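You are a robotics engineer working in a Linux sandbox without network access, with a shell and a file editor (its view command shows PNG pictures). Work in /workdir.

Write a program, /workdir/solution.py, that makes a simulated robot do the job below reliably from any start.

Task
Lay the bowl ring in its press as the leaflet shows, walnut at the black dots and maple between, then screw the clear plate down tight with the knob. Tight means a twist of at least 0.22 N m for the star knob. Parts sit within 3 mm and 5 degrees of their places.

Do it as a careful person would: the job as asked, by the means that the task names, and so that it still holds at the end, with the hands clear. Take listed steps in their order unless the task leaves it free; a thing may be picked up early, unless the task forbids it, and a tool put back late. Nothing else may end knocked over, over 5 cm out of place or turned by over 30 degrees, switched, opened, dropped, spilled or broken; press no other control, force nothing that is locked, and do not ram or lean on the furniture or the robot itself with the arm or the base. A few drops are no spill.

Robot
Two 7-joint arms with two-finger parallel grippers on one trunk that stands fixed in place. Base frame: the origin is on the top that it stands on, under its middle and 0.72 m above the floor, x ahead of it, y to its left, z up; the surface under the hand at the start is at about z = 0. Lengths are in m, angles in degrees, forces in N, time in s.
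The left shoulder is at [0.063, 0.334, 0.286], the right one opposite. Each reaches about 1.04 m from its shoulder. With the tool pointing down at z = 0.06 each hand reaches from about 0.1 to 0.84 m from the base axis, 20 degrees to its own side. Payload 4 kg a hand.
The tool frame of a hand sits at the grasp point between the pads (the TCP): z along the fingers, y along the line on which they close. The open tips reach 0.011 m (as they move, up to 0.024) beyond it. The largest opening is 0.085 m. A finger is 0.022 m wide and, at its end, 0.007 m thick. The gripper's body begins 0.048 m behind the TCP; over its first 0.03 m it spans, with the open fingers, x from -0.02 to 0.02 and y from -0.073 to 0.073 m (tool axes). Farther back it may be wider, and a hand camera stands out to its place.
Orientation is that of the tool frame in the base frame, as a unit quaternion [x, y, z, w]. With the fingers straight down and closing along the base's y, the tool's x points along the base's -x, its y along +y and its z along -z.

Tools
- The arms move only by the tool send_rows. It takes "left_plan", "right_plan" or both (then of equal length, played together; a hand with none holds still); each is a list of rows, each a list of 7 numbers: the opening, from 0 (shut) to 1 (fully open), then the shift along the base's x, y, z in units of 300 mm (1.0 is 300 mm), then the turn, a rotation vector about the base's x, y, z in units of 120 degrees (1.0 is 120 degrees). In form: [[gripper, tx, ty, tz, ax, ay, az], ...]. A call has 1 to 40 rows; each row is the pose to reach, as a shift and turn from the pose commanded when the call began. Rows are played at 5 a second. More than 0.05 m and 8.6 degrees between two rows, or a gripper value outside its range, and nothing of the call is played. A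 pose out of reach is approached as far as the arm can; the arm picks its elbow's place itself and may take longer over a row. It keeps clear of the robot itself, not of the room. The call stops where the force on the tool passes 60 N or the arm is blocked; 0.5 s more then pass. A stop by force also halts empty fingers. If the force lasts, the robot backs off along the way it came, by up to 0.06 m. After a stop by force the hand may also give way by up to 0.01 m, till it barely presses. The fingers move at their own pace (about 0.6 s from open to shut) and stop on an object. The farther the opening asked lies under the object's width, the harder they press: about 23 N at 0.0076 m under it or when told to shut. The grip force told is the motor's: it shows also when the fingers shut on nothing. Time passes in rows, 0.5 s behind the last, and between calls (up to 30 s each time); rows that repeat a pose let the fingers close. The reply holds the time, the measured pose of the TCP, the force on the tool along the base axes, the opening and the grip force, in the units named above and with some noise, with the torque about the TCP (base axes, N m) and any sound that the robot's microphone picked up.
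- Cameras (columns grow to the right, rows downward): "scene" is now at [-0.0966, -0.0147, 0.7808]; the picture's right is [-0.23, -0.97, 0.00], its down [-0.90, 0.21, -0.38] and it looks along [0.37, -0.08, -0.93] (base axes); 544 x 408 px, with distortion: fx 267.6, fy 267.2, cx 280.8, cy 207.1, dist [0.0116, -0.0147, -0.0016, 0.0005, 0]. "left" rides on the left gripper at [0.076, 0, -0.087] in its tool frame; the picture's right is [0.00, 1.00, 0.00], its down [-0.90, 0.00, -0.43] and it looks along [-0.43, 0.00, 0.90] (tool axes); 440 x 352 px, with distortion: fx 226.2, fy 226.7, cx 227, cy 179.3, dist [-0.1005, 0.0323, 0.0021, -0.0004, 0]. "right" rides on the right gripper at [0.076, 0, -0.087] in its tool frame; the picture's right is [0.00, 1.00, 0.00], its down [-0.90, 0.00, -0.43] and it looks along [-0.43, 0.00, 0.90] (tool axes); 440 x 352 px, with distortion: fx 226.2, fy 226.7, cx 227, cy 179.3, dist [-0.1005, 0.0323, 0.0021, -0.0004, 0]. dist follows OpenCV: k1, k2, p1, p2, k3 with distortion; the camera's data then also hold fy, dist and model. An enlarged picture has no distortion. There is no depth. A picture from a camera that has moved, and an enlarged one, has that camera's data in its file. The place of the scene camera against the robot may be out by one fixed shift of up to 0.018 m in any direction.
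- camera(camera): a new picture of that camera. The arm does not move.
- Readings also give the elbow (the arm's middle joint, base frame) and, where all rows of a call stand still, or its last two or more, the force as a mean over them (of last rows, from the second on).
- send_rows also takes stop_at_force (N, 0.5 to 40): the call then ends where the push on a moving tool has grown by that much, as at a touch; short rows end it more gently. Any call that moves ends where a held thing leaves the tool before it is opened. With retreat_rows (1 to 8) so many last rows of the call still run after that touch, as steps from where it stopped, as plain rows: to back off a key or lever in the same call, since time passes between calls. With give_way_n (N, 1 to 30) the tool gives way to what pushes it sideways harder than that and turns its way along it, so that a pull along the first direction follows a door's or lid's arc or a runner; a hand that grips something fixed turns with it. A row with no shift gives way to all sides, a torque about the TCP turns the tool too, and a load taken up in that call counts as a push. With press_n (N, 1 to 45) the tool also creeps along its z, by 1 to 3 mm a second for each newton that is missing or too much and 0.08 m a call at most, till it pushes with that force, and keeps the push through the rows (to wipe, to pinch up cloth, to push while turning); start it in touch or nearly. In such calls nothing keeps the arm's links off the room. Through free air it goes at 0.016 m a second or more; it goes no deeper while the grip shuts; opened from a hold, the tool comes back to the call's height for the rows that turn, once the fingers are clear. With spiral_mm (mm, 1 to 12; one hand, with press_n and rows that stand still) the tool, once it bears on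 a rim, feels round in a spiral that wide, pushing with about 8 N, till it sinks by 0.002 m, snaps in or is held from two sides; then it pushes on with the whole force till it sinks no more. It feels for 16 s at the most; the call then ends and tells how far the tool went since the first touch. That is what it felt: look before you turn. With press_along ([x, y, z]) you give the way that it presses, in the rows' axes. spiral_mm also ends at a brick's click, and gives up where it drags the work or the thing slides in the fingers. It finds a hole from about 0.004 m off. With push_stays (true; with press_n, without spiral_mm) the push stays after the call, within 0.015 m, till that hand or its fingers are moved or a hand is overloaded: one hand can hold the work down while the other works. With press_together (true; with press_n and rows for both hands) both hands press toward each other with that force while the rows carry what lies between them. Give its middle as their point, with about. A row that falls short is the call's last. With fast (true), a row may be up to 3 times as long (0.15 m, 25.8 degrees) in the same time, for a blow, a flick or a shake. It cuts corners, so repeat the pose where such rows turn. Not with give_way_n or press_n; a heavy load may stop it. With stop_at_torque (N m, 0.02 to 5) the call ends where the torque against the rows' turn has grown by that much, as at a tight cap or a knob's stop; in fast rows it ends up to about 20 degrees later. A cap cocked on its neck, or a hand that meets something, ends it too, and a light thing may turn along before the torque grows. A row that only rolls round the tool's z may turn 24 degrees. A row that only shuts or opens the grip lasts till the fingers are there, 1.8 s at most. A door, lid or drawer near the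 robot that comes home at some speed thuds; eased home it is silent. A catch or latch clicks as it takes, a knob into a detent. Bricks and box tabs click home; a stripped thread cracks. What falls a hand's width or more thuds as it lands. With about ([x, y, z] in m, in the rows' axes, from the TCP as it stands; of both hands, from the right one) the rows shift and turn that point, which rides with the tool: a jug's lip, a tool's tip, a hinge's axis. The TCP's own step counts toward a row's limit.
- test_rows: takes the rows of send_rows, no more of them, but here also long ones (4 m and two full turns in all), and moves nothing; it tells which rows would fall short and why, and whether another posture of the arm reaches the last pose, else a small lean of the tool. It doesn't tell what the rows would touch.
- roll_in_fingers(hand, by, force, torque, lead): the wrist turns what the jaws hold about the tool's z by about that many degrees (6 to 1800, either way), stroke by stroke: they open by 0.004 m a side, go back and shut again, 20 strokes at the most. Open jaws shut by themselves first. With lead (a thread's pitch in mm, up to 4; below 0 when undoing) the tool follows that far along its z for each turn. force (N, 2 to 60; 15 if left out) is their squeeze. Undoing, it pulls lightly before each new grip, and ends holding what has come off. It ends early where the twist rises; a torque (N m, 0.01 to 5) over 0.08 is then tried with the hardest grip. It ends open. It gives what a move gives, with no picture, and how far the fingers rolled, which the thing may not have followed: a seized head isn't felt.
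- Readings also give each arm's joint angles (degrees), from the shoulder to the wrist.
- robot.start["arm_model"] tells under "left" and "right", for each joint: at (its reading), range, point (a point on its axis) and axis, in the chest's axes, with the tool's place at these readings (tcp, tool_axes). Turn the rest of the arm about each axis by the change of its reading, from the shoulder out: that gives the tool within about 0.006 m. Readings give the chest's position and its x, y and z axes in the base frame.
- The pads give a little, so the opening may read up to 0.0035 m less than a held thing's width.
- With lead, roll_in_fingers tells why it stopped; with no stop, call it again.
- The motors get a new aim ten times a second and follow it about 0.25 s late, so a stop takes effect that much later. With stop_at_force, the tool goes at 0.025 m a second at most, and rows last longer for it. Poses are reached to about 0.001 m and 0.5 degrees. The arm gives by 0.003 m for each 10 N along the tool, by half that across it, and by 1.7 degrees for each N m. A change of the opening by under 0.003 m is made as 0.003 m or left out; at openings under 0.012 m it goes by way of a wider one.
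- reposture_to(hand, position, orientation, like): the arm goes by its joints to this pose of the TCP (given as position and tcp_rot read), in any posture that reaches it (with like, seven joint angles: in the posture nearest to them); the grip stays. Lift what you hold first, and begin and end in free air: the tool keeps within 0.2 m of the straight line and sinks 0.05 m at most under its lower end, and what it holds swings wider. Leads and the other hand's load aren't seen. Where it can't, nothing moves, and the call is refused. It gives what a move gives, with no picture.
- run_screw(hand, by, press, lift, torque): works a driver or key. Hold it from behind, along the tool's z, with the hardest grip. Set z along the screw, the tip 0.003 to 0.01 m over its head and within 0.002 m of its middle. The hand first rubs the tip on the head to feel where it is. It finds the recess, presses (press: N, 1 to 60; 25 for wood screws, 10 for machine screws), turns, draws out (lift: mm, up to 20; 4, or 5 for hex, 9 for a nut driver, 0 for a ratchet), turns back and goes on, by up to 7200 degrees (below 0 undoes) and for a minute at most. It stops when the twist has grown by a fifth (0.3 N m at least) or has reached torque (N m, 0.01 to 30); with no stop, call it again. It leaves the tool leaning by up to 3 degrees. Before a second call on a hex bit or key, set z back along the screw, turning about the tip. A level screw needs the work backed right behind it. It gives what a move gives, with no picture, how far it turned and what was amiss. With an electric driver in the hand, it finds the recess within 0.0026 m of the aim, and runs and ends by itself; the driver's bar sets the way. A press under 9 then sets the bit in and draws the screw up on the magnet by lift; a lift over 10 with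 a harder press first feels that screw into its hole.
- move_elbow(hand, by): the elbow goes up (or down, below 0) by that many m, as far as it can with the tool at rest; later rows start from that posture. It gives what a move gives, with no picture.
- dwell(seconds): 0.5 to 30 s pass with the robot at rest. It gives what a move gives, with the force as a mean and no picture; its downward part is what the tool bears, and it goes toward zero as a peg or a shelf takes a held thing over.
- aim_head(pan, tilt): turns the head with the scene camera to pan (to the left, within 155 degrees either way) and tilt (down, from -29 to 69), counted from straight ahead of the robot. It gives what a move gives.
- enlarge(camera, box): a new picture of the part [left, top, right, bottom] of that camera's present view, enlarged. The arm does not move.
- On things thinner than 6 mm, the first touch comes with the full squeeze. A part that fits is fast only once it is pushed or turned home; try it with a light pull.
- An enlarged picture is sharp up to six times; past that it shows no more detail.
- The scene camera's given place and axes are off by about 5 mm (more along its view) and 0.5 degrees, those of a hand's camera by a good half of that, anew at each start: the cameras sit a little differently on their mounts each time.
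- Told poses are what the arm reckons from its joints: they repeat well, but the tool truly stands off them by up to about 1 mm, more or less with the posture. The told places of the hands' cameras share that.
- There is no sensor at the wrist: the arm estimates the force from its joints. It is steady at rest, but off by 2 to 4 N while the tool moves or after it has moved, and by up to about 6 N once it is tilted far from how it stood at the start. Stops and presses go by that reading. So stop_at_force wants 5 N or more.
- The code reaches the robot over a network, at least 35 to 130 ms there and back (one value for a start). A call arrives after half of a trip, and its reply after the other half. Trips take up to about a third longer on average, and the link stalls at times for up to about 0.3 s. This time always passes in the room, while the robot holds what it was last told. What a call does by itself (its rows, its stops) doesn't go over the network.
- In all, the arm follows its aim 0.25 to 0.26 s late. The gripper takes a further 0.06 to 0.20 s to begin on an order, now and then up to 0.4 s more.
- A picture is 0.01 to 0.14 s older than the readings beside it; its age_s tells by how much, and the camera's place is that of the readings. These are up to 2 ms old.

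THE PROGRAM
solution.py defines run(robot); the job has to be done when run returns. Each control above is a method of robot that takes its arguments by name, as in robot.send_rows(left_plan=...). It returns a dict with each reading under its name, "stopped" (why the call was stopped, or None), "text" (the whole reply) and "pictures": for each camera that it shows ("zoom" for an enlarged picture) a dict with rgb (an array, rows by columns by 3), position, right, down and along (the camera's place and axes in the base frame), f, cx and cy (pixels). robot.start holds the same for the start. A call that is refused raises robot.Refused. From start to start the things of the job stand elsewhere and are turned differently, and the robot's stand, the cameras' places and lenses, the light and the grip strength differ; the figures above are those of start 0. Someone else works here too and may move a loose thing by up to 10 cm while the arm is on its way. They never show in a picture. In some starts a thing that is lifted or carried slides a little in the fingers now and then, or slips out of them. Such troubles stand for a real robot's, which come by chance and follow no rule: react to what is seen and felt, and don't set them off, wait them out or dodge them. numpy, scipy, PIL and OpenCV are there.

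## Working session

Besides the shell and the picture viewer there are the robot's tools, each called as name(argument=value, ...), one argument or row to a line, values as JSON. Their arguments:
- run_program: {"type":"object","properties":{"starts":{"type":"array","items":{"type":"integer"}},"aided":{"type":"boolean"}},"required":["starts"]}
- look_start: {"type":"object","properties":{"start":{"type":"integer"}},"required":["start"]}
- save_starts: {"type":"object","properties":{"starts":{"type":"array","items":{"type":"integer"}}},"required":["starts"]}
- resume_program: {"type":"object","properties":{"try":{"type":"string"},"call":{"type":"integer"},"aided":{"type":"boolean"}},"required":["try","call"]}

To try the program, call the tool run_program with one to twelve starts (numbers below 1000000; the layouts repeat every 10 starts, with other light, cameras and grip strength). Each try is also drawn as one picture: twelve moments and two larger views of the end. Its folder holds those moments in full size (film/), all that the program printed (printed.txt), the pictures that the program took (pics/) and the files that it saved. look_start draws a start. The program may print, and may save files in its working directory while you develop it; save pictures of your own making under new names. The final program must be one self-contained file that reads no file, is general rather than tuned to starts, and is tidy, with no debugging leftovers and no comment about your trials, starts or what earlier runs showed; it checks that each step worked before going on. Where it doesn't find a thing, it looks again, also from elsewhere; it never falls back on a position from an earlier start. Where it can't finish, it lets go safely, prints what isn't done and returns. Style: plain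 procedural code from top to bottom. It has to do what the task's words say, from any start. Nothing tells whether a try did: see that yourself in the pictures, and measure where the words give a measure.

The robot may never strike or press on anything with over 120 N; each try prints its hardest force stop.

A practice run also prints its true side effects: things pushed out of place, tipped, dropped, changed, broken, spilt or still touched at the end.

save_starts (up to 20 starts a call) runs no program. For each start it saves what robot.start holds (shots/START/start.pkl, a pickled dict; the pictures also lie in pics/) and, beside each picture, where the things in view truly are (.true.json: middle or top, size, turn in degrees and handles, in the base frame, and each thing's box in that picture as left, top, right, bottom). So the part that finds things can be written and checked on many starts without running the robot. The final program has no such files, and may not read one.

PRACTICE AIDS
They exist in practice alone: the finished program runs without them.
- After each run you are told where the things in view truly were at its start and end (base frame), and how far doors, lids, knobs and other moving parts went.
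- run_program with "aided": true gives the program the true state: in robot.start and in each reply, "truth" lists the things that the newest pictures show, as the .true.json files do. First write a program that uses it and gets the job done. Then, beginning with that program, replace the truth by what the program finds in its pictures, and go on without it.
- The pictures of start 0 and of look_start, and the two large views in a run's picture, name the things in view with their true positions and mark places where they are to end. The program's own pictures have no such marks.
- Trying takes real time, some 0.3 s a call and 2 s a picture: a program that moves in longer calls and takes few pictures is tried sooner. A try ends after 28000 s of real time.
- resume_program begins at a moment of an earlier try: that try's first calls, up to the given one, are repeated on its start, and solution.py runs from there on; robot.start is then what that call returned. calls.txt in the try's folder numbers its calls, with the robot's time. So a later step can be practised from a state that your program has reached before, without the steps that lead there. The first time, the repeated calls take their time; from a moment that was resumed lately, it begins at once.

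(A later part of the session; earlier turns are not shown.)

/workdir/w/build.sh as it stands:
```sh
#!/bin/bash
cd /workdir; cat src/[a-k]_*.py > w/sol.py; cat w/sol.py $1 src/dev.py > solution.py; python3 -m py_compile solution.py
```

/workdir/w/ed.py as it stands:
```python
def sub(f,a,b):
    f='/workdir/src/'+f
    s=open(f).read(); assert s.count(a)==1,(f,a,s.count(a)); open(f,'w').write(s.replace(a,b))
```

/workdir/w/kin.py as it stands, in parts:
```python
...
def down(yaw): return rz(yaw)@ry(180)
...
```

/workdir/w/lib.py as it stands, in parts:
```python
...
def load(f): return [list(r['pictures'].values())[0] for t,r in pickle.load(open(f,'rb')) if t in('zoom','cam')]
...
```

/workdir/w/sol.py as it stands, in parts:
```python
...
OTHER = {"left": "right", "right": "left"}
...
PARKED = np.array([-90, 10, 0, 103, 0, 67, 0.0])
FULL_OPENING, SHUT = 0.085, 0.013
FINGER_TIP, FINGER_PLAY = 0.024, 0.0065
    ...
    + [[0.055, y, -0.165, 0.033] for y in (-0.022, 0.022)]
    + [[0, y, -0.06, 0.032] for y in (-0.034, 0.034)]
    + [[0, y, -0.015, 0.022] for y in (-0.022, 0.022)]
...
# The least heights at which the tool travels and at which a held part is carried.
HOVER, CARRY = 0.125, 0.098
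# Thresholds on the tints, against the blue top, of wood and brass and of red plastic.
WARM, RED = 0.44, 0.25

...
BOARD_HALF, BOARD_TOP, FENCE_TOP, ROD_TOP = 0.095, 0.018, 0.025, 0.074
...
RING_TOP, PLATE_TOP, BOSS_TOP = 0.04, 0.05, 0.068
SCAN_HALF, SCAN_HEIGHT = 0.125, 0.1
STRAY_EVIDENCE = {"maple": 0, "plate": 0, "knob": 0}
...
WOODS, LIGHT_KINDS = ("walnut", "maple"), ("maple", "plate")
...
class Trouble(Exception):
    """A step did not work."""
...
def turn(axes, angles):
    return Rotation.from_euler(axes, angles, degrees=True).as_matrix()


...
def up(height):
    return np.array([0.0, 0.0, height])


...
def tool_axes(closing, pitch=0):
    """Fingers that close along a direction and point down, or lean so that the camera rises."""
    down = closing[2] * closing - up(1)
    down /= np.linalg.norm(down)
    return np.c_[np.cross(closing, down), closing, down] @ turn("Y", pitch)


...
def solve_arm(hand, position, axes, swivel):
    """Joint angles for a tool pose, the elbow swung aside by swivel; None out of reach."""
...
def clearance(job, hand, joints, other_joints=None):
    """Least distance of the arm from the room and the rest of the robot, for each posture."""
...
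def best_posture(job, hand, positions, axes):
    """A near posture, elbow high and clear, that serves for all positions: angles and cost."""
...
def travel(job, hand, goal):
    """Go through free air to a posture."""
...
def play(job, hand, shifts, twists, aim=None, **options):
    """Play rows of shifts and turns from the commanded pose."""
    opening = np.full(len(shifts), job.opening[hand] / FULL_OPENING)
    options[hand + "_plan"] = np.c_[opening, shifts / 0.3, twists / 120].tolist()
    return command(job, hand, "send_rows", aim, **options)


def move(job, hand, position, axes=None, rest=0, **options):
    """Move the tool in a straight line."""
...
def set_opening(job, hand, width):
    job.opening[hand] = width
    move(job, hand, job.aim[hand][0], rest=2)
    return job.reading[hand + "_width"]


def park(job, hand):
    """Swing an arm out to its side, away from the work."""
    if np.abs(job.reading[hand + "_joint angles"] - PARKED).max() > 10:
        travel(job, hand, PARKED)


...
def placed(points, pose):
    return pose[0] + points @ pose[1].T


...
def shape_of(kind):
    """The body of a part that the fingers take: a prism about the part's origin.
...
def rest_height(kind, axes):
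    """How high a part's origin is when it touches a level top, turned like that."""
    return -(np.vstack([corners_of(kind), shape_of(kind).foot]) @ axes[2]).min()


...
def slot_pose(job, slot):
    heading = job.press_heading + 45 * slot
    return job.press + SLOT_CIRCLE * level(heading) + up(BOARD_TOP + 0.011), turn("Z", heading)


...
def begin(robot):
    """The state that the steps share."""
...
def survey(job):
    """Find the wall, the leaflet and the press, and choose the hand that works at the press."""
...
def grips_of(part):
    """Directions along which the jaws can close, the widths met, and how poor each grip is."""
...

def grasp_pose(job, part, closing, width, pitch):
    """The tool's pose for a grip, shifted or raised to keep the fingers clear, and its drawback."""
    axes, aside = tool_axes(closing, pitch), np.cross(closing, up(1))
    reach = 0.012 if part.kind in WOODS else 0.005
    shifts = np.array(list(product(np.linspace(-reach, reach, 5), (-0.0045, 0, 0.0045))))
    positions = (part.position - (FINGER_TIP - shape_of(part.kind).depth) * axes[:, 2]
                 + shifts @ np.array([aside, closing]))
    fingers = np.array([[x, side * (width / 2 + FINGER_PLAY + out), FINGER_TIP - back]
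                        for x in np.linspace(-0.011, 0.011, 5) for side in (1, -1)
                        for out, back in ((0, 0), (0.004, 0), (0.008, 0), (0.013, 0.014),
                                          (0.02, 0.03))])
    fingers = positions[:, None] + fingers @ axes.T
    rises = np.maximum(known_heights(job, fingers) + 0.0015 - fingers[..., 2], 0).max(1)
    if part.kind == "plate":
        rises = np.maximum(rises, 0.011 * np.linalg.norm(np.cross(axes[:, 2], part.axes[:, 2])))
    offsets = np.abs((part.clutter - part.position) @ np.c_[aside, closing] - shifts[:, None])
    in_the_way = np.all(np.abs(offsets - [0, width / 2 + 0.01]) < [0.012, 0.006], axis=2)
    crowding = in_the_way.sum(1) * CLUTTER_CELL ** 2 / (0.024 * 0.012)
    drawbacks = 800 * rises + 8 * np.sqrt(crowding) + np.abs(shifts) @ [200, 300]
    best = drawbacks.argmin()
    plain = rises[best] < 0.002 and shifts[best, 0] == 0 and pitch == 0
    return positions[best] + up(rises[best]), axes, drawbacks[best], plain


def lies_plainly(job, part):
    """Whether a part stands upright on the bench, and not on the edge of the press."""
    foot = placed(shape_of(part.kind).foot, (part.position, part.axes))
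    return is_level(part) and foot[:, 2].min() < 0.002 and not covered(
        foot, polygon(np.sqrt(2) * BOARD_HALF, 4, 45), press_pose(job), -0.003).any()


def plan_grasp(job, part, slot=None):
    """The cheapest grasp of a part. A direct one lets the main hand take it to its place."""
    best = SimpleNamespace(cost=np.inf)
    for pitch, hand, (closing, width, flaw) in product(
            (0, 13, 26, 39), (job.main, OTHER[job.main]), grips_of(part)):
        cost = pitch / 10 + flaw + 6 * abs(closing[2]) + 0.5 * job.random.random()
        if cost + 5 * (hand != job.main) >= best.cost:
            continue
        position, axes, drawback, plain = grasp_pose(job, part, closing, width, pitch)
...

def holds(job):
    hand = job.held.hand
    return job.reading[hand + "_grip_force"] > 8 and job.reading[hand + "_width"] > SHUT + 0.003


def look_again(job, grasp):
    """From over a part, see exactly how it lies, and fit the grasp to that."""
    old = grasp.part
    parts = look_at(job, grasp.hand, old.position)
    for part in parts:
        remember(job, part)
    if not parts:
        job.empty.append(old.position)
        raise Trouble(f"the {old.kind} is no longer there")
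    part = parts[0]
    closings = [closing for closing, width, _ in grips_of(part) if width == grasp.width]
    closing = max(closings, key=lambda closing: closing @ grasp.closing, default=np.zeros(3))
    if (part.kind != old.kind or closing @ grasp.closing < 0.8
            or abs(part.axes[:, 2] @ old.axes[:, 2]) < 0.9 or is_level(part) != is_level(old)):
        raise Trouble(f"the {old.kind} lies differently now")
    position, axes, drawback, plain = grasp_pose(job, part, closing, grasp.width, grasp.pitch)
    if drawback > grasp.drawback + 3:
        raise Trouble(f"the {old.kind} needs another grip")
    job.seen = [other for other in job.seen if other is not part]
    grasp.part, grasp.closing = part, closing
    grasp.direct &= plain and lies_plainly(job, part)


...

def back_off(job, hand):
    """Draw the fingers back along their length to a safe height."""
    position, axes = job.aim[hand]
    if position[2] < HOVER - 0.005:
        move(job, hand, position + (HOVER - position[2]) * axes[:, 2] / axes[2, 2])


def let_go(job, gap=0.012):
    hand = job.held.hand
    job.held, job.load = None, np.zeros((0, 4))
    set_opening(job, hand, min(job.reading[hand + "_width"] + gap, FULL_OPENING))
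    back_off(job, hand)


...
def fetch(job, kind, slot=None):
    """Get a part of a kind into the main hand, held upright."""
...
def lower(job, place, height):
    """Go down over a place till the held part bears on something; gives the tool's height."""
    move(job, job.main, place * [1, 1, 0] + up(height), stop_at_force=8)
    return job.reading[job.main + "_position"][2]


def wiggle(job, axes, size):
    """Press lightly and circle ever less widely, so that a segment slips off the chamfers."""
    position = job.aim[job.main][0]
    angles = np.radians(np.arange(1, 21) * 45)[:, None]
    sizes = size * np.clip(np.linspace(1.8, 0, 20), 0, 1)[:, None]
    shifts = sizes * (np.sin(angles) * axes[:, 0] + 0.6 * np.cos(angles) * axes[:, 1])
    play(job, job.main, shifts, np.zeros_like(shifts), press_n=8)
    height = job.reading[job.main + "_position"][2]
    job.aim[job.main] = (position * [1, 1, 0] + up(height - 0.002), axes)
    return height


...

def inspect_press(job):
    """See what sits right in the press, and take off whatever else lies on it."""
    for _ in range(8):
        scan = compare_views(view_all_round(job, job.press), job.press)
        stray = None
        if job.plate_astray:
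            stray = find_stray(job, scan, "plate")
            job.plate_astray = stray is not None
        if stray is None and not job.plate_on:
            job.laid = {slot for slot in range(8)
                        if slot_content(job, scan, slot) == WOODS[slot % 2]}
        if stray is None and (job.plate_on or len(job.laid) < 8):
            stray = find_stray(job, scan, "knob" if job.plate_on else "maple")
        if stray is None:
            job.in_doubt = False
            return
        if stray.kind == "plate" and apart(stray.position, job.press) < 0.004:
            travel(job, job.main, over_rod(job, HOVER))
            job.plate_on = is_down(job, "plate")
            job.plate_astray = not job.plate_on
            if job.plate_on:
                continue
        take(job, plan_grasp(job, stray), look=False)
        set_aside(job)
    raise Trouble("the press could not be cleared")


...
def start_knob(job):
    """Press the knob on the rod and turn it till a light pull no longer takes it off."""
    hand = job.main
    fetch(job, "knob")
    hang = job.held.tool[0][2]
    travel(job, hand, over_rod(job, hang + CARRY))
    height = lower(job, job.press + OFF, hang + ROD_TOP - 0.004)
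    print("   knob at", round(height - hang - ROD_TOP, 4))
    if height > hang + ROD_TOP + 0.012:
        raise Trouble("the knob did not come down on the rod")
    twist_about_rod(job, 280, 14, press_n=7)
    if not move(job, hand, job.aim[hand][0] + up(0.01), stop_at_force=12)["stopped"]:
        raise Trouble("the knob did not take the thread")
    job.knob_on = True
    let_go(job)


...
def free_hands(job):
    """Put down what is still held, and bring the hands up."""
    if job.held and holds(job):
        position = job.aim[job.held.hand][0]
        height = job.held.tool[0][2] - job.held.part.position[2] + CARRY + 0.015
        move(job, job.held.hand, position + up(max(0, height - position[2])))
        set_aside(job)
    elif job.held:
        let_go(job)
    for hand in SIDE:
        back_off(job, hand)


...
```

```bash
cd /workdir && cp -r src /tmp/src_before_fix && python3 - <<'E'
import sys; sys.path.insert(0,'w')
from ed import sub
sub('a_head.py','[[0, y, -0.06, 0.032] for y in (-0.034, 0.034)]','[[0, y, -0.075, 0.032] for y in (-0.042, 0.042)]')
sub('g_fetch.py','''def grasp_pose(job, part, closing, width, pitch):
    """The tool's pose for a grip, shifted or raised to keep the fingers clear, and its drawback."""
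    axes, aside = tool_axes(closing, pitch), np.cross(closing, up(1))
    reach = 0.012 if part.kind in WOODS else 0.005
    shifts = np.array(list(product(np.linspace(-reach, reach, 5), (-0.0045, 0, 0.0045))))
    positions = (part.position - (FINGER_TIP - shape_of(part.kind).depth) * axes[:, 2]
                 + shifts @ np.array([aside, closing]))
''','''def fit_grasp(job, grasp):
    """Work out the tool's pose, shifted or raised to keep the fingers clear, and its drawback.

    Fingers that are to lean in the press grip higher up, to pass the fence and the neighbours.
    """
    part, closing, width = grasp.part, grasp.closing, grasp.width
    axes, aside = tool_axes(closing, grasp.pitch), np.cross(closing, up(1))
    slant = axes[:, 2] * [1, 1, 0] * grasp.direct
    reach = 0.012 if part.kind in WOODS else 0.005
    shifts = np.array(list(product(np.linspace(-reach, reach, 5), (-0.0045, 0, 0.0045))))
    positions = (part.position - (FINGER_TIP - shape_of(part.kind).depth) * axes[:, 2]
                 + 0.006 * slant + up(0.008 * np.linalg.norm(slant))
                 + shifts @ np.array([aside, closing]))
''')
sub('g_fetch.py','''    plain = rises[best] < 0.002 and shifts[best, 0] == 0 and pitch == 0
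    return positions[best] + up(rises[best]), axes, drawbacks[best], plain
''','''    grasp.tool, grasp.drawback = (positions[best] + up(rises[best]), axes), drawbacks[best]
    grasp.direct &= rises[best] < 0.002 and shifts[best, 0] == 0
''')
s=open('src/g_fetch.py').read()
a=s.index('def plan_grasp'); b=s.index('def holds')
s=s[:a]+'''def seating_pose(job, slot, part, tool):
    """The tool's pose when a segment that it holds like that sits in a slot."""
    place, seated = slot_pose(job, slot)
    change = seated @ part.axes.T
    return place + change @ (tool[0] - part.position), change @ tool[1]


def posture_over_slot(job, slot, position, axes):
    """A posture from which the tool can come down on the fence and into a slot, or None."""
    beside = position + OVER_FENCE * slot_pose(job, slot)[1][:, 0]
    return best_posture(job, job.main, [beside * [1, 1, 0] + up(HOVER), beside], axes)[0]


def least_lean(job, slot):
    """How far the hand has to lean along the ring to get past the robot's own body to a slot."""
    place, seated = slot_pose(job, slot)
    for lean, sign, side in product(PITCHES, (1, -1), (1, -1)):
        axes = tool_axes(sign * seated[:, 0], side * lean)
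        if posture_over_slot(job, slot, place - FINGER_TIP * axes[:, 2], axes) is not None:
            return lean
    raise Trouble("a place in the press is out of reach")


def plan_grasp(job, part, slot=None):
    """The cheapest grasp of a part. A direct one lets the main hand take it to its place."""
    best, lean = SimpleNamespace(cost=np.inf), 0 if slot is None else least_lean(job, slot)
    for pitch, hand, (closing, width, flaw) in product(
            sorted({*PITCHES, -lean}, key=abs), (job.main, OTHER[job.main]), grips_of(part)):
        cost = abs(pitch) / 10 + flaw + 6 * abs(closing[2]) + 0.5 * job.random.random()
        if cost + 5 * (hand != job.main) >= best.cost:
            continue
        direct = hand == job.main and abs(pitch) == lean and not flaw and lies_plainly(job, part)
        grasp = SimpleNamespace(part=part, hand=hand, closing=closing, width=width, pitch=pitch,
                                direct=direct)
        fit_grasp(job, grasp)
        position, axes = grasp.tool
        if grasp.direct and slot is not None:
            end = posture_over_slot(job, slot, *seating_pose(job, slot, part, grasp.tool))
            grasp.direct = end is not None
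        cost += grasp.drawback + (4 + lean / 5) * (not grasp.direct) + (hand != job.main)
        if cost >= best.cost or grasp.drawback > 25:
            continue
        hover = position + (max(0.07, HOVER - position[2]) / axes[2, 2]) * axes[:, 2]
        grasp.posture, strain = best_posture(job, hand, [hover, position], axes)
        grasp.cost = cost + strain
        if grasp.direct and slot is not None and grasp.posture is not None:
            grasp.cost += np.abs(end - grasp.posture).max() / 150
        best = min(best, grasp, key=lambda option: option.cost)
    if np.isinf(best.cost):
        raise Trouble(f"the {part.kind} lies out of reach")
    print("grasp", part.kind, best.hand, best.pitch, best.closing.round(2), best.width, best.direct, round(best.drawback, 1), round(best.cost, 1))
    return best


'''+s[b:]
a=s.index('    position, axes, drawback, plain = grasp_pose(job, part, closing, grasp.width'); b=s.index('def back_off')
s=s[:a]+'''    bearable = grasp.drawback + 3
    grasp.part, grasp.closing = part, closing
    grasp.direct &= lies_plainly(job, part)
    fit_grasp(job, grasp)
    if grasp.drawback > bearable:
        raise Trouble(f"the {old.kind} needs another grip")
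    job.seen = [other for other in job.seen if other is not part]


def comes_free(job):
    """Pull lightly at the held part; gives whether it rises."""
    hand = job.held.hand
    before = job.reading[hand + "_position"][2]
    move(job, hand, job.aim[hand][0] + up(0.012), rest=2, stop_at_force=14)
    return job.reading[hand + "_position"][2] > before + 0.004


def lift(job):
    """Raise the held part clear of the press. One that is stuck is left where it is."""
    hand, part, (position, _) = job.held.hand, job.held.part, job.held.tool
    foot = placed(shape_of(part.kind).foot, (part.position, part.axes))
    height = max(HOVER, CARRY + position[2] - foot[:, 2].min())
    if job.aim[hand][0][2] < height - 0.012 and not comes_free(job):
        job.knob_on |= part.kind == "knob" and job.plate_on
        let_go(job)
        raise Trouble(f"the {part.kind} is stuck")
    move(job, hand, job.aim[hand][0] + up(max(0, height - job.aim[hand][0][2])))
    if not holds(job):
        raise Trouble(f"the {part.kind} did not come along")


def take(job, grasp, look=True):
    """Go over a part, grip it and lift it."""
    hand = grasp.hand
    park(job, OTHER[hand])
    set_opening(job, hand, grasp.width + 2 * FINGER_PLAY)
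    travel(job, hand, grasp.posture)
    if look:
        look_again(job, grasp)
    part, (position, axes) = grasp.part, grasp.tool
    move(job, hand, position - (0.026 if look else 0.05) * axes[:, 2], axes)
    if move(job, hand, position, stop_at_force=8)["stopped"]:
        grasp.direct &= np.linalg.norm(position - job.aim[hand][0]) < 0.002
        move(job, hand, job.aim[hand][0] - 0.001 * axes[:, 2])
    job.held, grasp.tool = grasp, job.aim[hand]
    position = grasp.tool[0]
    grasp.direct &= abs(set_opening(job, hand, SHUT) - grasp.width + 0.001) < 0.003
    if not holds(job):
        let_go(job)
        raise Trouble(f"the {part.kind} was not between the fingers")
    part.position = part.position - (part.position - position) @ axes[:, 1] * axes[:, 1]
    foot = placed(shape_of(part.kind).foot, (part.position, part.axes))
    job.load = np.c_[(foot - position) @ axes, np.full(len(foot), 0.01)]
    lift(job)


'''+s[b:]
open('src/g_fetch.py','w').write(s)
sub('a_head.py','''HOVER, CARRY = 0.125, 0.098
''','''HOVER, CARRY = 0.125, 0.098
PITCHES = (0, 13, 26, 39)
''')
sub('a_head.py','''SCAN_HALF, SCAN''','''# How far outside its slot a segment is first put down.
OVER_FENCE = 0.005
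SCAN_HALF, SCAN''')
s=open('src/h_lay.py').read()
a=s.index('def wiggle'); b=s.index('def inspect_press')
s=s[:a]+'''def wiggle(job, seated, size):
    """Press lightly and circle ever less widely, so that a segment slips off the chamfers."""
    position, axes = job.aim[job.main]
    angles = np.radians(np.arange(1, 21) * 45)[:, None]
    sizes = size * np.clip(np.linspace(1.8, 0, 20), 0, 1)[:, None]
    shifts = sizes * (np.sin(angles) * seated[:, 1] + 0.6 * np.cos(angles) * seated[:, 0])
    play(job, job.main, shifts, np.zeros_like(shifts), press_n=8, press_along=[0, 0, -1])
    height = job.reading[job.main + "_position"][2]
    job.aim[job.main] = (position * [1, 1, 0] + up(height - 0.002), axes)
    return height


def lay_segment(job, slot):
    """Rest a segment on the fence, where the gap is wider, slide it inward and seat it."""
    kind, hand = WOODS[slot % 2], job.main
    fetch(job, kind, slot)
    seated = slot_pose(job, slot)[1]
    seat, axes = seating_pose(job, slot, job.held.part, job.held.tool)
    beside = seat + OVER_FENCE * seated[:, 0]
    travel(job, hand, posture_over_slot(job, slot, seat, axes))
    move(job, hand, beside + up(0.033), axes)
    on_fence = lower(job, beside, seat[2] + 0.001)
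    print("   fence", round(on_fence - seat[2], 4))
    if not 0.003 < on_fence - seat[2] < 0.017:
        raise Trouble(f"the {kind} did not come down on the fence")
    move(job, hand, seat * [1, 1, 0] + up(on_fence + 0.001))
    print("   first", round(on_fence - lower(job, seat, on_fence - 0.012), 4))
    for size in (0.0015, 0.003):
        depth = on_fence - wiggle(job, seated, size)
        print("   depth", round(depth, 4))
        if depth > FENCE_TOP - BOARD_TOP - 0.0012:
            break
    else:
        raise Trouble(f"the {kind} did not go into its place")
    move(job, hand, job.aim[hand][0] + up(0.002))
    let_go(job, 0.006)
    job.laid.add(slot)


'''+s[b:]
open('src/h_lay.py','w').write(s)
sub('i_clamp.py','''    if not move(job, hand, job.aim[hand][0] + up(0.01), stop_at_force=12)["stopped"]:
''','''    if comes_free(job):
''')
sub('j_main.py','''        position = job.aim[job.held.hand][0]
        height = job.held.tool[0][2] - job.held.part.position[2] + CARRY + 0.015
        move(job, job.held.hand, position + up(max(0, height - position[2])))
''','''        lift(job)
''')
E
w/build.sh src/x0.py && grep -n "grasp_pose" w/sol.py; cat > w/t20.py <<'E'
import sys,pickle,json; sys.path.insert(0,'w')
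from sol import *
for k in range(10):
    s=pickle.load(open(f'shots/{k}/start.pkl','rb')); job=begin(SimpleNamespace(start=s)); survey(job)
    true=np.array([round((job.press[0]-0.01)/0.05)*0.05+0.01,round(job.press[1]/0.05)*0.05,0]); sh=true-job.press
    job.press=true; job.wall.middle=job.wall.middle+sh; job.leaflet.middle=job.leaflet.middle+sh; job.press_heading=0
    print(k,true[:2].round(2),[least_lean(job,slot) for slot in range(8)])
    if k==3:
      for slot in (2,3,4):
        place,seated=slot_pose(job,slot)
        for lean in (0,13,26,39):
          out=[]
          for sign,side in product((1,-1),(1,-1)):
            axes=tool_axes(sign*seated[:,0],side*lean); p=place-FINGER_TIP*axes[:,2]+0.005*seated[:,0]; g=-1
            for sw in (0,-12,12,-25,25,-40,40):
                qs=[solve_arm(job.main,x,axes,sw) for x in (p*[1,1,0]+up(HOVER),p)]
                if all(q is not None for q in qs): g=max(g,clearance(job,job.main,np.array(qs),PARKED).min())
            out.append(round(g*1000,1))
          print('  ',slot,lean,out)
E
python3 w/t20.py; python3 w/t9.py
```

```text
0 [ 0.21 -0.15] [0, 0, 0, 0, 0, 0, 0, 0]
1 [0.31 0.15] [0, 0, 0, 0, 0, 0, 0, 0]
2 [ 0.26 -0.2 ] [0, 0, 0, 0, 0, 0, 0, 0]
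3 [0.16 0.2 ] [0, 0, 0, 26, 0, 0, 0, 0]
   2 0 [np.float64(-28.2), np.float64(-28.2), np.float64(5.7), np.float64(5.7)]
   2 13 [np.float64(6.4), np.float64(-43.1), np.float64(-26.2), np.float64(20.8)]
   2 26 [np.float64(27.3), np.float64(-32.8), np.float64(-32.8), np.float64(41.7)]
   2 39 [np.float64(48.5), np.float64(-31.7), np.float64(-39.6), np.float64(45.7)]
   3 0 [np.float64(-11.8), np.float64(-11.8), np.float64(-11.8), np.float64(-11.8)]
   3 13 [np.float64(-14.6), np.float64(-1.8), np.float64(-10.7), np.float64(-14.6)]
   3 26 [np.float64(-10.9), np.float64(11.5), np.float64(4.4), np.float64(-10.9)]
   3 39 [-1000, np.float64(7.5), np.float64(7.5), -1000]
   4 0 [np.float64(7.1), np.float64(7.1), np.float64(-19.4), np.float64(-19.4)]
   4 13 [np.float64(-29.5), np.float64(29.6), np.float64(14.4), np.float64(-55.0)]
   4 26 [np.float64(-66.4), np.float64(41.6), np.float64(36.6), np.float64(-66.4)]
   4 39 [-1000, np.float64(23.5), np.float64(34.3), -1000]
4 [0.21 0.15] [0, 0, 0, 0, 0, 0, 0, 0]
5 [0.31 0.15] [0, 0, 0, 0, 0, 0, 0, 0]
6 [0.26 0.2 ] [0, 0, 0, 0, 0, 0, 0, 0]
7 [0.31 0.15] [0, 0, 0, 0, 0, 0, 0, 0]
8 [ 0.26 -0.2 ] [0, 0, 0, 0, 0, 0, 0, 0]
9 [0.21 0.15] [0, 0, 0, 0, 0, 0, 0, 0]
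0 left 1 [np.float64(1.0), np.float64(0.6), np.float64(0.1), np.float64(0.1), np.float64(0.2), np.float64(0.3), np.float64(0.4), np.float64(0.5), np.float64(0.6), np.float64(0.7), np.float64(0.8), np.float64(0.9)] 0.0
grasp walnut left 0 [-0.33 -0.95  0.  ] 0.028 True 0.0 2.7
grasp walnut left 39 [-0.97  0.22  0.  ] 0.028 False 0.0 8.7
grasp maple left 0 [ 0.5  -0.87 -0.  ] 0.028 True 0.0 2.6
grasp walnut left 0 [-0.42 -0.91  0.  ] 0.028 True 0.0 1.5
grasp maple left 0 [-1.   -0.09 -0.  ] 0.028 True 0.0 0.6
grasp walnut left 0 [-0.95  0.31  0.  ] 0.028 True 0.0 1.8
grasp maple left 0 [-0.45  0.89  0.  ] 0.028 True 0.0 0.8
grasp plate right 0 [ 0.87 -0.48 -0.  ] 0.036 False 0.0 5.6
     ['wL0d2.7', 'wL39-8.7', 'mL0d2.6', 'wL0d1.5', 'mL0d0.6', 'wL0d1.8', 'mL0d0.8', 'pR0-5.6'] 0.2
1 right 1 [np.float64(0.3), np.float64(0.2), np.float64(0.1), np.float64(0.0), np.float64(0.1), np.float64(1.1), np.float64(0.9), np.float64(0.8), np.float64(0.7), np.float64(0.6), np.float64(0.5), np.float64(0.4)] 0.0
grasp walnut right 0 [ 0.91 -0.41 -0.  ] 0.028 True 0.0 1.5
grasp maple left 0 [-1.   -0.07  0.  ] 0.028 False 0.0 5.8
grasp walnut right 0 [-0.17 -0.98  0.  ] 0.028 True 0.0 1.2
grasp maple right 26 [ 0.95  0.33 -0.  ] 0.028 False 0.0 6.9
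grasp walnut left 0 [ 1. -0. -0.] 0.028 False 0.0 5.6
grasp maple right 0 [ 0.02 -1.   -0.  ] 0.028 True 0.0 1.4
grasp walnut right 0 [ 0.96 -0.29 -0.  ] 0.028 True 0.0 1.0
grasp maple left 0 [ 0.29 -0.96 -0.  ] 0.028 False 0.0 5.5
grasp plate left 13 [-0.95 -0.31 -0.  ] 0.036 False 2.0 8.8
grasp knob left 0 [ 0.17 -0.98  0.  ] 0.043 False 0.0 5.6
     ['wR0d1.5', 'mL0-5.8', 'wR0d1.2', 'mR26-6.9', 'wL0-5.6', 'mR0d1.4', 'wR0d1.0', 'mL0-5.5', 'pL13-8.8', 'kL0-5.6'] 0.2
2 left 1 [np.float64(1.0), np.float64(0.6), np.float64(0.1), np.float64(0.1), np.float64(0.2), np.float64(0.3), np.float64(0.4), np.float64(0.5), np.float64(0.6), np.float64(0.7), np.float64(0.8), np.float64(0.9)] 0.0
grasp walnut left 0 [-0.97  0.24  0.  ] 0.028 True 0.0 0.7
grasp walnut left 26 [-0.21  0.98 -0.  ] 0.05 False 0.0 11.4
grasp maple left 0 [-0.67  0.74  0.  ] 0.028 True 0.0 1.0
grasp walnut left 0 [ 0.03  1.   -0.  ] 0.028 True 0.0 1.1
grasp maple right 0 [ 0.71 -0.71 -0.  ] 0.028 False 0.0 5.6
grasp walnut left 0 [-0.29 -0.96 -0.  ] 0.028 True 0.0 1.3
grasp maple left 0 [-0.97  0.24  0.  ] 0.028 True 0.0 0.5
grasp plate right 0 [ 0.82 -0.57 -0.  ] 0.036 False 0.0 5.5
grasp knob left 13 [-0.37  0.93  0.  ] 0.043 False 0.0 6.4
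grasp maple right 0 [-0.71  0.71  0.  ] 0.028 False 0.0 5.5
grasp walnut left 0 [-0.29 -0.96 -0.  ] 0.028 True 0.0 1.2
     ['wL0d0.7', 'wL26-11.4', 'mL0d1.0', 'wL0d1.1', 'mR0-5.6', 'wL0d1.3', 'mL0d0.5', 'pR0-5.5', 'kL13-6.4', 'mR0-5.5', 'wL0d1.2'] 0.0
3 right 1 [np.float64(0.4), np.float64(2.8), np.float64(1.7), np.float64(0.1), np.float64(0.1), np.float64(0.1), np.float64(1.6), np.float64(3.6), np.float64(2.6), np.float64(0.7), np.float64(0.6), np.float64(0.5)] 0.0
grasp walnut right 0 [0.95 0.33 0.  ] 0.028 True 0.0 0.9
grasp maple right 0 [0.31 0.95 0.  ] 0.028 True 0.0 0.8
grasp walnut right 0 [-0.77 -0.64  0.  ] 0.028 True 0.0 1.9
grasp walnut right 26 [ 0.29  0.96 -0.  ] 0.028 False 3.9 12.0
grasp maple right 0 [ 0.92 -0.39 -0.  ] 0.028 True 0.0 1.7
grasp walnut right 0 [ 0.91 -0.41 -0.  ] 0.028 True 0.0 1.8
grasp maple left 39 [-0.42 -0.91 -0.  ] 0.028 False 0.0 10.0
grasp plate left 13 [-0.54  0.84  0.  ] 0.036 False 2.0 8.9
grasp knob right 0 [0.86 0.52 0.  ] 0.043 True 0.0 2.4
grasp walnut right 0 [0.95 0.33 0.  ] 0.028 True 0.0 0.6
grasp maple right 26 [ 0.87  0.48 -0.  ] 0.028 False 0.0 9.7
     ['wR0d0.9', 'mR0d0.8', 'wR0d1.9', 'wR26-12.0', 'mR0d1.7', 'wR0d1.8', 'mL39-10.0', 'pL13-8.9', 'kR0d2.4', 'wR0d0.6', 'mR26-9.7'] 0.1
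4 right 1 [np.float64(0.4), np.float64(0.3), np.float64(0.2), np.float64(0.1), np.float64(0.1), np.float64(0.6), np.float64(1.0), np.float64(0.9), np.float64(0.8), np.float64(0.7), np.float64(0.6), np.float64(0.5)] 0.0
grasp walnut right 0 [ 0.99 -0.12 -0.  ] 0.028 True 0.0 1.7
grasp maple right 26 [ 0.07 -1.    0.  ] 0.05 False 0.0 14.3
grasp walnut right 0 [ 0.9  -0.44 -0.  ] 0.028 True 0.0 0.7
grasp walnut right 0 [-0.41 -0.91  0.  ] 0.028 True 0.0 2.3
grasp maple right 0 [ 0.5  -0.87 -0.  ] 0.028 True 0.0 1.0
grasp walnut right 0 [ 0.99 -0.1  -0.  ] 0.028 True 0.0 0.7
grasp maple right 13 [ 0.87  0.48 -0.  ] 0.028 False 0.0 5.6
grasp plate left 0 [ 0.87 -0.48 -0.  ] 0.036 False 0.0 5.2
grasp knob right 0 [ 0.21  0.98 -0.  ] 0.043 True 0.0 0.2
     ['wR0d1.7', 'mR26-14.3', 'wR0d0.7', 'wR0d2.3', 'mR0d1.0', 'wR0d0.7', 'mR13-5.6', 'pL0-5.2', 'kR0d0.2'] 0.0
5 right 1 [np.float64(0.3), np.float64(0.2), np.float64(0.1), np.float64(0.1), np.float64(0.1), np.float64(1.1), np.float64(0.9), np.float64(0.8), np.float64(0.8), np.float64(0.6), np.float64(0.5), np.float64(0.4)] 0.0
grasp walnut right 0 [ 0.77 -0.64 -0.  ] 0.028 True 0.0 1.6
grasp maple right 0 [ 1.   -0.02 -0.  ] 0.028 True 0.0 0.8
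grasp walnut right 0 [ 0.26 -0.97 -0.  ] 0.028 True 0.0 1.1
grasp maple right 0 [ 0.02 -1.   -0.  ] 0.028 True 0.0 3.7
grasp walnut right 0 [-0.31  0.95  0.  ] 0.028 True 0.0 0.9
grasp maple left 0 [-1.   -0.05 -0.  ] 0.028 False 0.0 5.7
grasp walnut right 0 [ 0.52  0.86 -0.  ] 0.028 False 2.4 6.6
grasp maple right 0 [ 0.78 -0.63 -0.  ] 0.028 True 0.0 1.4
grasp plate left 0 [1.   0.07 0.  ] 0.036 False 0.0 5.3
grasp knob right 0 [ 0.82  0.57 -0.  ] 0.043 True 0.0 0.2
     ['wR0d1.6', 'mR0d0.8', 'wR0d1.1', 'mR0d3.7', 'wR0d0.9', 'mL0-5.7', 'wR0-6.6', 'mR0d1.4', 'pL0-5.3', 'kR0d0.2'] 0.0
6 right 1 [np.float64(0.4), np.float64(0.3), np.float64(0.2), np.float64(0.1), np.float64(0.1), np.float64(0.6), np.float64(1.0), np.float64(0.9), np.float64(0.8), np.float64(0.7), np.float64(0.6), np.float64(0.5)] 0.0
grasp walnut right 39 [0.99 0.14 0.  ] 0.05 False 0.0 11.9
grasp maple right 0 [0.99 0.12 0.  ] 0.028 True 0.0 0.5
grasp walnut right 13 [-0.07  1.    0.  ] 0.028 False 0.0 7.5
grasp maple right 0 [ 0.98 -0.19 -0.  ] 0.028 True 0.0 2.0
grasp walnut left 0 [ 0.71 -0.71 -0.  ] 0.028 False 0.0 5.5
grasp maple left 0 [-0.98 -0.19 -0.  ] 0.028 False 0.0 5.7
grasp walnut right 0 [ 1.    0.03 -0.  ] 0.028 True 0.0 1.6
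grasp maple left 0 [ 0.57 -0.82 -0.  ] 0.028 False 0.0 5.6
grasp plate left 0 [ 0.07 -1.   -0.  ] 0.036 False 0.0 5.2
grasp knob right 0 [-0.71  0.71 -0.  ] 0.043 True 0.0 0.1
     ['wR39-11.9', 'mR0d0.5', 'wR13-7.5', 'mR0d2.0', 'wL0-5.5', 'mL0-5.7', 'wR0d1.6', 'mL0-5.6', 'pL0-5.2', 'kR0d0.1'] 0.0
7 right 1 [np.float64(0.4), np.float64(0.3), np.float64(0.2), np.float64(0.1), np.float64(0.1), np.float64(1.1), np.float64(1.0), np.float64(0.9), np.float64(0.8), np.float64(0.7), np.float64(0.6), np.float64(0.5)] 0.0
grasp walnut right 0 [-0.19 -0.98  0.  ] 0.028 True 0.0 1.8
grasp maple right 0 [ 0.52  0.86 -0.  ] 0.028 True 0.0 2.1
grasp walnut left 0 [-0.29 -0.96 -0.  ] 0.028 False 0.0 5.6
grasp maple left 0 [-0.97 -0.26 -0.  ] 0.028 False 0.0 7.5
grasp maple right 0 [0.39 0.92 0.  ] 0.028 True 0.0 0.9
grasp walnut right 0 [ 0.86 -0.52 -0.  ] 0.028 True 0.0 1.8
grasp maple right 0 [0.87 0.48 0.  ] 0.028 True 0.0 0.8
grasp plate left 0 [ 0.87 -0.48 -0.  ] 0.036 False 0.0 5.2
grasp knob right 0 [ 0.02  1.   -0.  ] 0.043 True 0.0 0.4
grasp walnut right 13 [0.97 0.26 0.  ] 0.028 False 0.0 6.0
     ['wR0d1.8', 'mR0d2.1', 'wL0-5.6', 'mL0-7.5', 'mR0d0.9', 'wR0d1.8', 'mR0d0.8', 'pL0-5.2', 'kR0d0.4', 'wR13-6.0'] 0.0
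8 left 1 [np.float64(1.0), np.float64(0.6), np.float64(0.1), np.float64(0.1), np.float64(0.2), np.float64(0.3), np.float64(0.4), np.float64(0.5), np.float64(0.6), np.float64(0.7), np.float64(0.8), np.float64(0.9)] 0.0
grasp walnut left 0 [ 0.36  0.93 -0.  ] 0.028 True 0.0 1.2
grasp walnut left 13 [-0.94  0.34  0.  ] 0.028 False 0.0 5.8
grasp maple left 0 [-1.    0.09  0.  ] 0.028 True 0.0 1.8
grasp walnut left 0 [-0.92  0.39  0.  ] 0.028 True 0.0 1.7
grasp maple right 0 [-0.33 -0.95 -0.  ] 0.028 False 0.0 5.4
grasp maple left 0 [-0.57  0.82  0.  ] 0.028 True 0.0 3.4
grasp plate right 0 [-0.86 -0.52 -0.  ] 0.036 False 0.0 5.6
grasp knob right 0 [-0.79 -0.62 -0.  ] 0.043 False 0.0 5.4
     ['wL0d1.2', 'wL13-5.8', 'mL0d1.8', 'wL0d1.7', 'mR0-5.4', 'mL0d3.4', 'pR0-5.6', 'kR0-5.4'] 0.1
9 right 1 [np.float64(0.4), np.float64(0.3), np.float64(0.2), np.float64(0.1), np.float64(0.1), np.float64(0.6), np.float64(1.0), np.float64(0.9), np.float64(0.8), np.float64(0.7), np.float64(0.6), np.float64(0.5)] 0.0
grasp walnut right 26 [ 0.63  0.78 -0.  ] 0.028 False 0.0 7.0
grasp maple left 13 [ 0.45 -0.89 -0.  ] 0.028 False 0.0 10.2
grasp walnut right 0 [0.84 0.54 0.  ] 0.028 True 0.0 0.7
grasp maple right 13 [ 0.87 -0.48 -0.  ] 0.028 False 0.0 6.1
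grasp walnut right 0 [-0.69 -0.72 -0.  ] 0.028 True 0.0 3.3
grasp maple right 0 [0.71 0.71 0.  ] 0.028 True 0.0 0.8
grasp walnut left 0 [ 0.8 -0.6 -0. ] 0.028 False 0.0 7.7
grasp maple right 0 [0.93 0.36 0.  ] 0.028 True 0.0 0.9
grasp plate left 0 [-0.33 -0.95 -0.  ] 0.036 False 0.0 5.3
grasp knob right 0 [ 0.56  0.83 -0.  ] 0.043 True 0.0 0.2
     ['wR26-7.0', 'mL13-10.2', 'wR0d0.7', 'mR13-6.1', 'wR0d3.3', 'mR0d0.8', 'wL0-7.7', 'mR0d0.9', 'pL0-5.3', 'kR0d0.2'] 0.0
```

```bash
cd /workdir && python3 - <<'E'
import sys; sys.path.insert(0,'w')
from ed import sub
sub('g_fetch.py','''    """A posture from which the tool can come down on the fence and into a slot, or None."""
    beside = position + OVER_FENCE * slot_pose(job, slot)[1][:, 0]
    return best_posture(job, job.main, [beside * [1, 1, 0] + up(HOVER), beside], axes)[0]
''','''    """The best posture from which the tool can come down on the fence and into a slot."""
    beside = position + OVER_FENCE * slot_pose(job, slot)[1][:, 0]
    return best_posture(job, job.main, [beside * [1, 1, 0] + up(HOVER), beside], axes)
''')
sub('g_fetch.py','place - FINGER_TIP * axes[:, 2], axes) is not None:','place - FINGER_TIP * axes[:, 2], axes)[0] is not None:')
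sub('g_fetch.py','''        position, axes = grasp.tool
        if grasp.direct and slot is not None:
            end = posture_over_slot(job, slot, *seating_pose(job, slot, part, grasp.tool))
            grasp.direct = end is not None
''','''        (position, axes), end = grasp.tool, None
        if grasp.direct and slot is not None:
            end, strain = posture_over_slot(job, slot, *seating_pose(job, slot, part, grasp.tool))
            grasp.direct = end is not None
            cost += strain if grasp.direct else 0
''')
sub('g_fetch.py','''        if grasp.direct and slot is not None and grasp.posture is not None:
''','''        if end is not None and grasp.posture is not None:
''')
sub('g_fetch.py','(4 + lean / 5) * (not grasp.direct)','(6 + lean / 4) * (not grasp.direct)')
sub('g_fetch.py','if cost + 5 * (hand != job.main) >= best.cost:','if cost + 7 * (hand != job.main) >= best.cost:')
sub('h_lay.py','posture_over_slot(job, slot, seat, axes))','posture_over_slot(job, slot, seat, axes)[0])')
E
w/build.sh src/x0.py && python3 - <<'E'
import sys,pickle,json,time; sys.path.insert(0,'/workdir/w')
from sol import *
np.set_printoptions(precision=2,suppress=True,linewidth=200)
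K={'walnut segment':'walnut','maple segment':'maple'}
k=3
s=pickle.load(open(f'/workdir/shots/{k}/start.pkl','rb'))
job=begin(SimpleNamespace(start=s)); survey(job); job.press=np.array([0.16,0.2,0]); job.press_heading=0
o=OTHER[job.main]; job.reading[o+'_joint angles']=PARKED
tr={tuple(t['centre']):t for kk in (k,) for c in ('scene','left','right') for t in json.load(open(f'/workdir/shots/{kk}/pics/000_{c}.true.json'))['things'] if t['name'] in K}
for slot in (2,3,4):
  print('slot',slot)
  for t in tr.values():
    kind=K[t['name']]
    if kind!=WOODS[slot%2]: continue
    part=SimpleNamespace(kind=kind,position=np.array([*t['centre'][:2],rest_height(kind,np.eye(3))]),axes=turn('Z',t['yaw']+90),clutter=np.zeros((0,3)))
    t0=time.time(); g=plan_grasp(job,part,slot)
E
```

```text
slot 2
grasp walnut right 0 [-0.95 -0.33 -0.  ] 0.028 True 0.0 5.0
grasp walnut right 0 [ 0.77  0.64 -0.  ] 0.028 True 0.0 5.1
grasp walnut right 26 [ 0.29  0.96 -0.  ] 0.028 False 3.9 14.2
grasp walnut right 0 [ 0.91 -0.41 -0.  ] 0.028 True 0.0 5.1
slot 3
grasp maple right -26 [0.31 0.95 0.  ] 0.028 True 0.0 5.9
grasp maple right 0 [ 0.92 -0.39 -0.  ] 0.028 False 0.0 13.2
grasp maple right 13 [-0.42 -0.91 -0.  ] 0.028 False 0.0 18.6
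slot 4
grasp walnut right 0 [0.95 0.33 0.  ] 0.028 True 0.0 5.0
grasp walnut right 0 [ 0.77  0.64 -0.  ] 0.028 False 0.0 6.6
grasp walnut right 26 [ 0.29  0.96 -0.  ] 0.028 False 3.9 14.2
grasp walnut right 0 [-0.91  0.41  0.  ] 0.028 True 0.0 5.7
```

run_program(
  starts=[13],
)

```text
start 13: the program ran to its end; ended at 724 s after 365 calls; force stops 0; side effects: none; picture: runs/028_start13/film.png
truly, at the start (base frame, m): walnut segment middle [0.282, 0.318, 0.011], turned -71.0 degrees; maple segment middle [0.277, 0.007, 0.011], turned -18.0 degrees; walnut segment middle [0.178, 0.036, 0.011], turned 130.0 degrees; maple segment middle [0.16, 0.412, 0.011], turned 119.0 degrees; walnut segment middle [0.173, 0.32, 0.011], turned 163.0 degrees; maple segment middle [0.294, 0.111, 0.011], turned 67.0 degrees; walnut segment middle [0.228, -0.112, 0.011], turned 66.0 degrees; maple segment middle [-0.033, 0.258, 0.011], turned -25.0 degrees; press plate middle [0.109, 0.56, 0.014], turned -72.0 degrees; star knob middle [-0.045, 0.123, 0.012], turned -134.0 degrees; bowl ring leaflet middle [0.467, 0.174, 0.133], turned -81.0 degrees; long walnut strip middle [0.42, 0.7, 0.011], turned -22.0 degrees
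truly, at the end (base frame, m): walnut segment middle [0.16, 0.25, 0.029], turned 0.0 degrees; maple segment middle [0.125, 0.236, 0.029], turned 45.0 degrees; walnut segment middle [0.21, 0.199, 0.029], turned -90.0 degrees; maple segment middle [0.194, 0.164, 0.029], turned -135.0 degrees; walnut segment middle [0.109, 0.2, 0.029], turned 90.0 degrees; maple segment middle [0.196, 0.235, 0.029], turned -45.0 degrees; walnut segment middle [0.159, 0.15, 0.029], turned 180.0 degrees; maple segment middle [0.124, 0.165, 0.029], turned 135.0 degrees; press plate middle [0.109, 0.56, 0.014], turned -72.0 degrees; star knob middle [-0.045, 0.123, 0.012], turned -134.0 degrees; long walnut strip middle [0.42, 0.7, 0.011], turned -22.0 degrees
.4, 2.0] 0.0852 0.0 [75, 36, -3, 79, 2, 65, 95]
   #345 enlarge 
   #346 repos 676.3s r [0.1767, 0.209, 0.1852] [1.0, -0.9, 0.5] 0.0852 0.1 [77, 38, -1, 74, 0, 67, 131]
   #347 enlarge 
   slot 0 [0.041 0.041] [ 0.79  0.42 -0.33]
   slot 1 [0.041 0.041] [0.6  0.23 0.66]
   slot 2 [0.042 0.041] [ 0.79  0.43 -0.26]
   slot 3 [0.041 0.041] [0.63 0.24 0.51]
   slot 4 [0.041 0.041] [ 0.72  0.4  -0.32]
   slot 5 [0.041 0.04 ] [0.62 0.24 0.5 ]
   slot 6 [0.012 0.003] [ 0.68  0.37 -0.27]
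   slot 7 [0.041 0.041] [0.66 0.25 0.49]
stray maple [0.089 0.317 0.022] [-1.    0.    0.04] 14.8
Mishap: the maple lies out of reach.
   #348 send_ 681.7s r [0.1769, 0.2089, 0.1853] [1.0, -0.9, 0.4] 0.0852 0.1 [77, 38, -1, 74, 0, 67, 131]
   #349 repos 682.5s r [0.1769, 0.2089, 0.1853] [1.0, -0.9, 0.4] 0.0852 0.0 [77, 38, -1, 74, 0, 67, 131]
   #350 enlarge 
   #351 repos 685.1s r [0.1764, 0.1896, 0.1851] [0.2, 0.1, 1.2] 0.0852 0.1 [76, 36, -1, 78, 1, 65, 97]
   #352 enlarge 
   #353 repos 687.1s r [0.1967, 0.1893, 0.1736] [-0.7, -1.8, 1.5] 0.0852 0.0 [69, 37, -10, 78, 7, 64, 75]
   #354 repos 691.1s r [0.1594, 0.1791, 0.1851] [1.1, -1.2, 0.4] 0.0852 0.0 [79, 34, 1, 81, -1, 63, 12]
   #355 enlarge 
   #356 repos 693.8s r [0.1414, 0.1889, 0.1848] [1.1, -0.7, 0.4] 0.0852 0.1 [80, 35, 0, 80, 0, 64, -25]
   #357 enlarge 
   #358 repos 697.7s r [0.1423, 0.2091, 0.1845] [1.2, -1.0, 1.0] 0.0852 0.0 [81, 37, 0, 75, 0, 66, -85]
   #359 enlarge 
   #360 repos 699.7s r [0.2282, 0.2111, 0.2512] [-0.2, -0.7, -0.8] 0.0852 0.1 [75, 37, 5, 63, -3, 79, -108]
   #361 repos 703.1s r [0.1596, 0.2189, 0.1843] [1.7, -1.2, 1.6] 0.0852 0.0 [88, 39, 17, 73, -11, 69, -161]
   #362 enlarge 
   slot 0 [0.041 0.041] [ 0.79  0.41 -0.32]
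   slot 1 [0.04 0.04] [0.6  0.23 0.65]
   slot 2 [0.041 0.04 ] [ 0.78  0.42 -0.24]
   slot 3 [0.04 0.04] [0.63 0.24 0.52]
   slot 4 [0.04 0.04] [ 0.72  0.4  -0.32]
   slot 5 [0.04 0.04] [0.62 0.24 0.52]
   slot 6 [0.004 0.003] [ 0.67  0.37 -0.27]
   slot 7 [0.04 0.04] [0.65 0.24 0.49]
stray maple [0.09  0.318 0.022] [ 1.    0.   -0.01] 13.5
Mishap: the maple lies out of reach.
Giving up: 1 segments are not laid; the plate is not on; the knob is not tight.
   #363 repos 716.1s r [0.306, -0.1449, 0.1386] [0.8, 0.6, -1.3] 0.0852 0.1 [22, 16, -17, 125, 7, 39, -13]
   #364 repos 720.5s r [0.1177, -0.4903, 0.2066] [3.2, -0.4, 0.5] 0.0852 0.1 [-57, -12, 10, 137, 2, 54, -56]
   #365 repos 724.1s r [0.0599, -0.6923, 0.268] [1.2, 1.0, 0.7] 0.0852 0.1 [-87, 9, 2, 103, 0, 67, 0]
real 648
```

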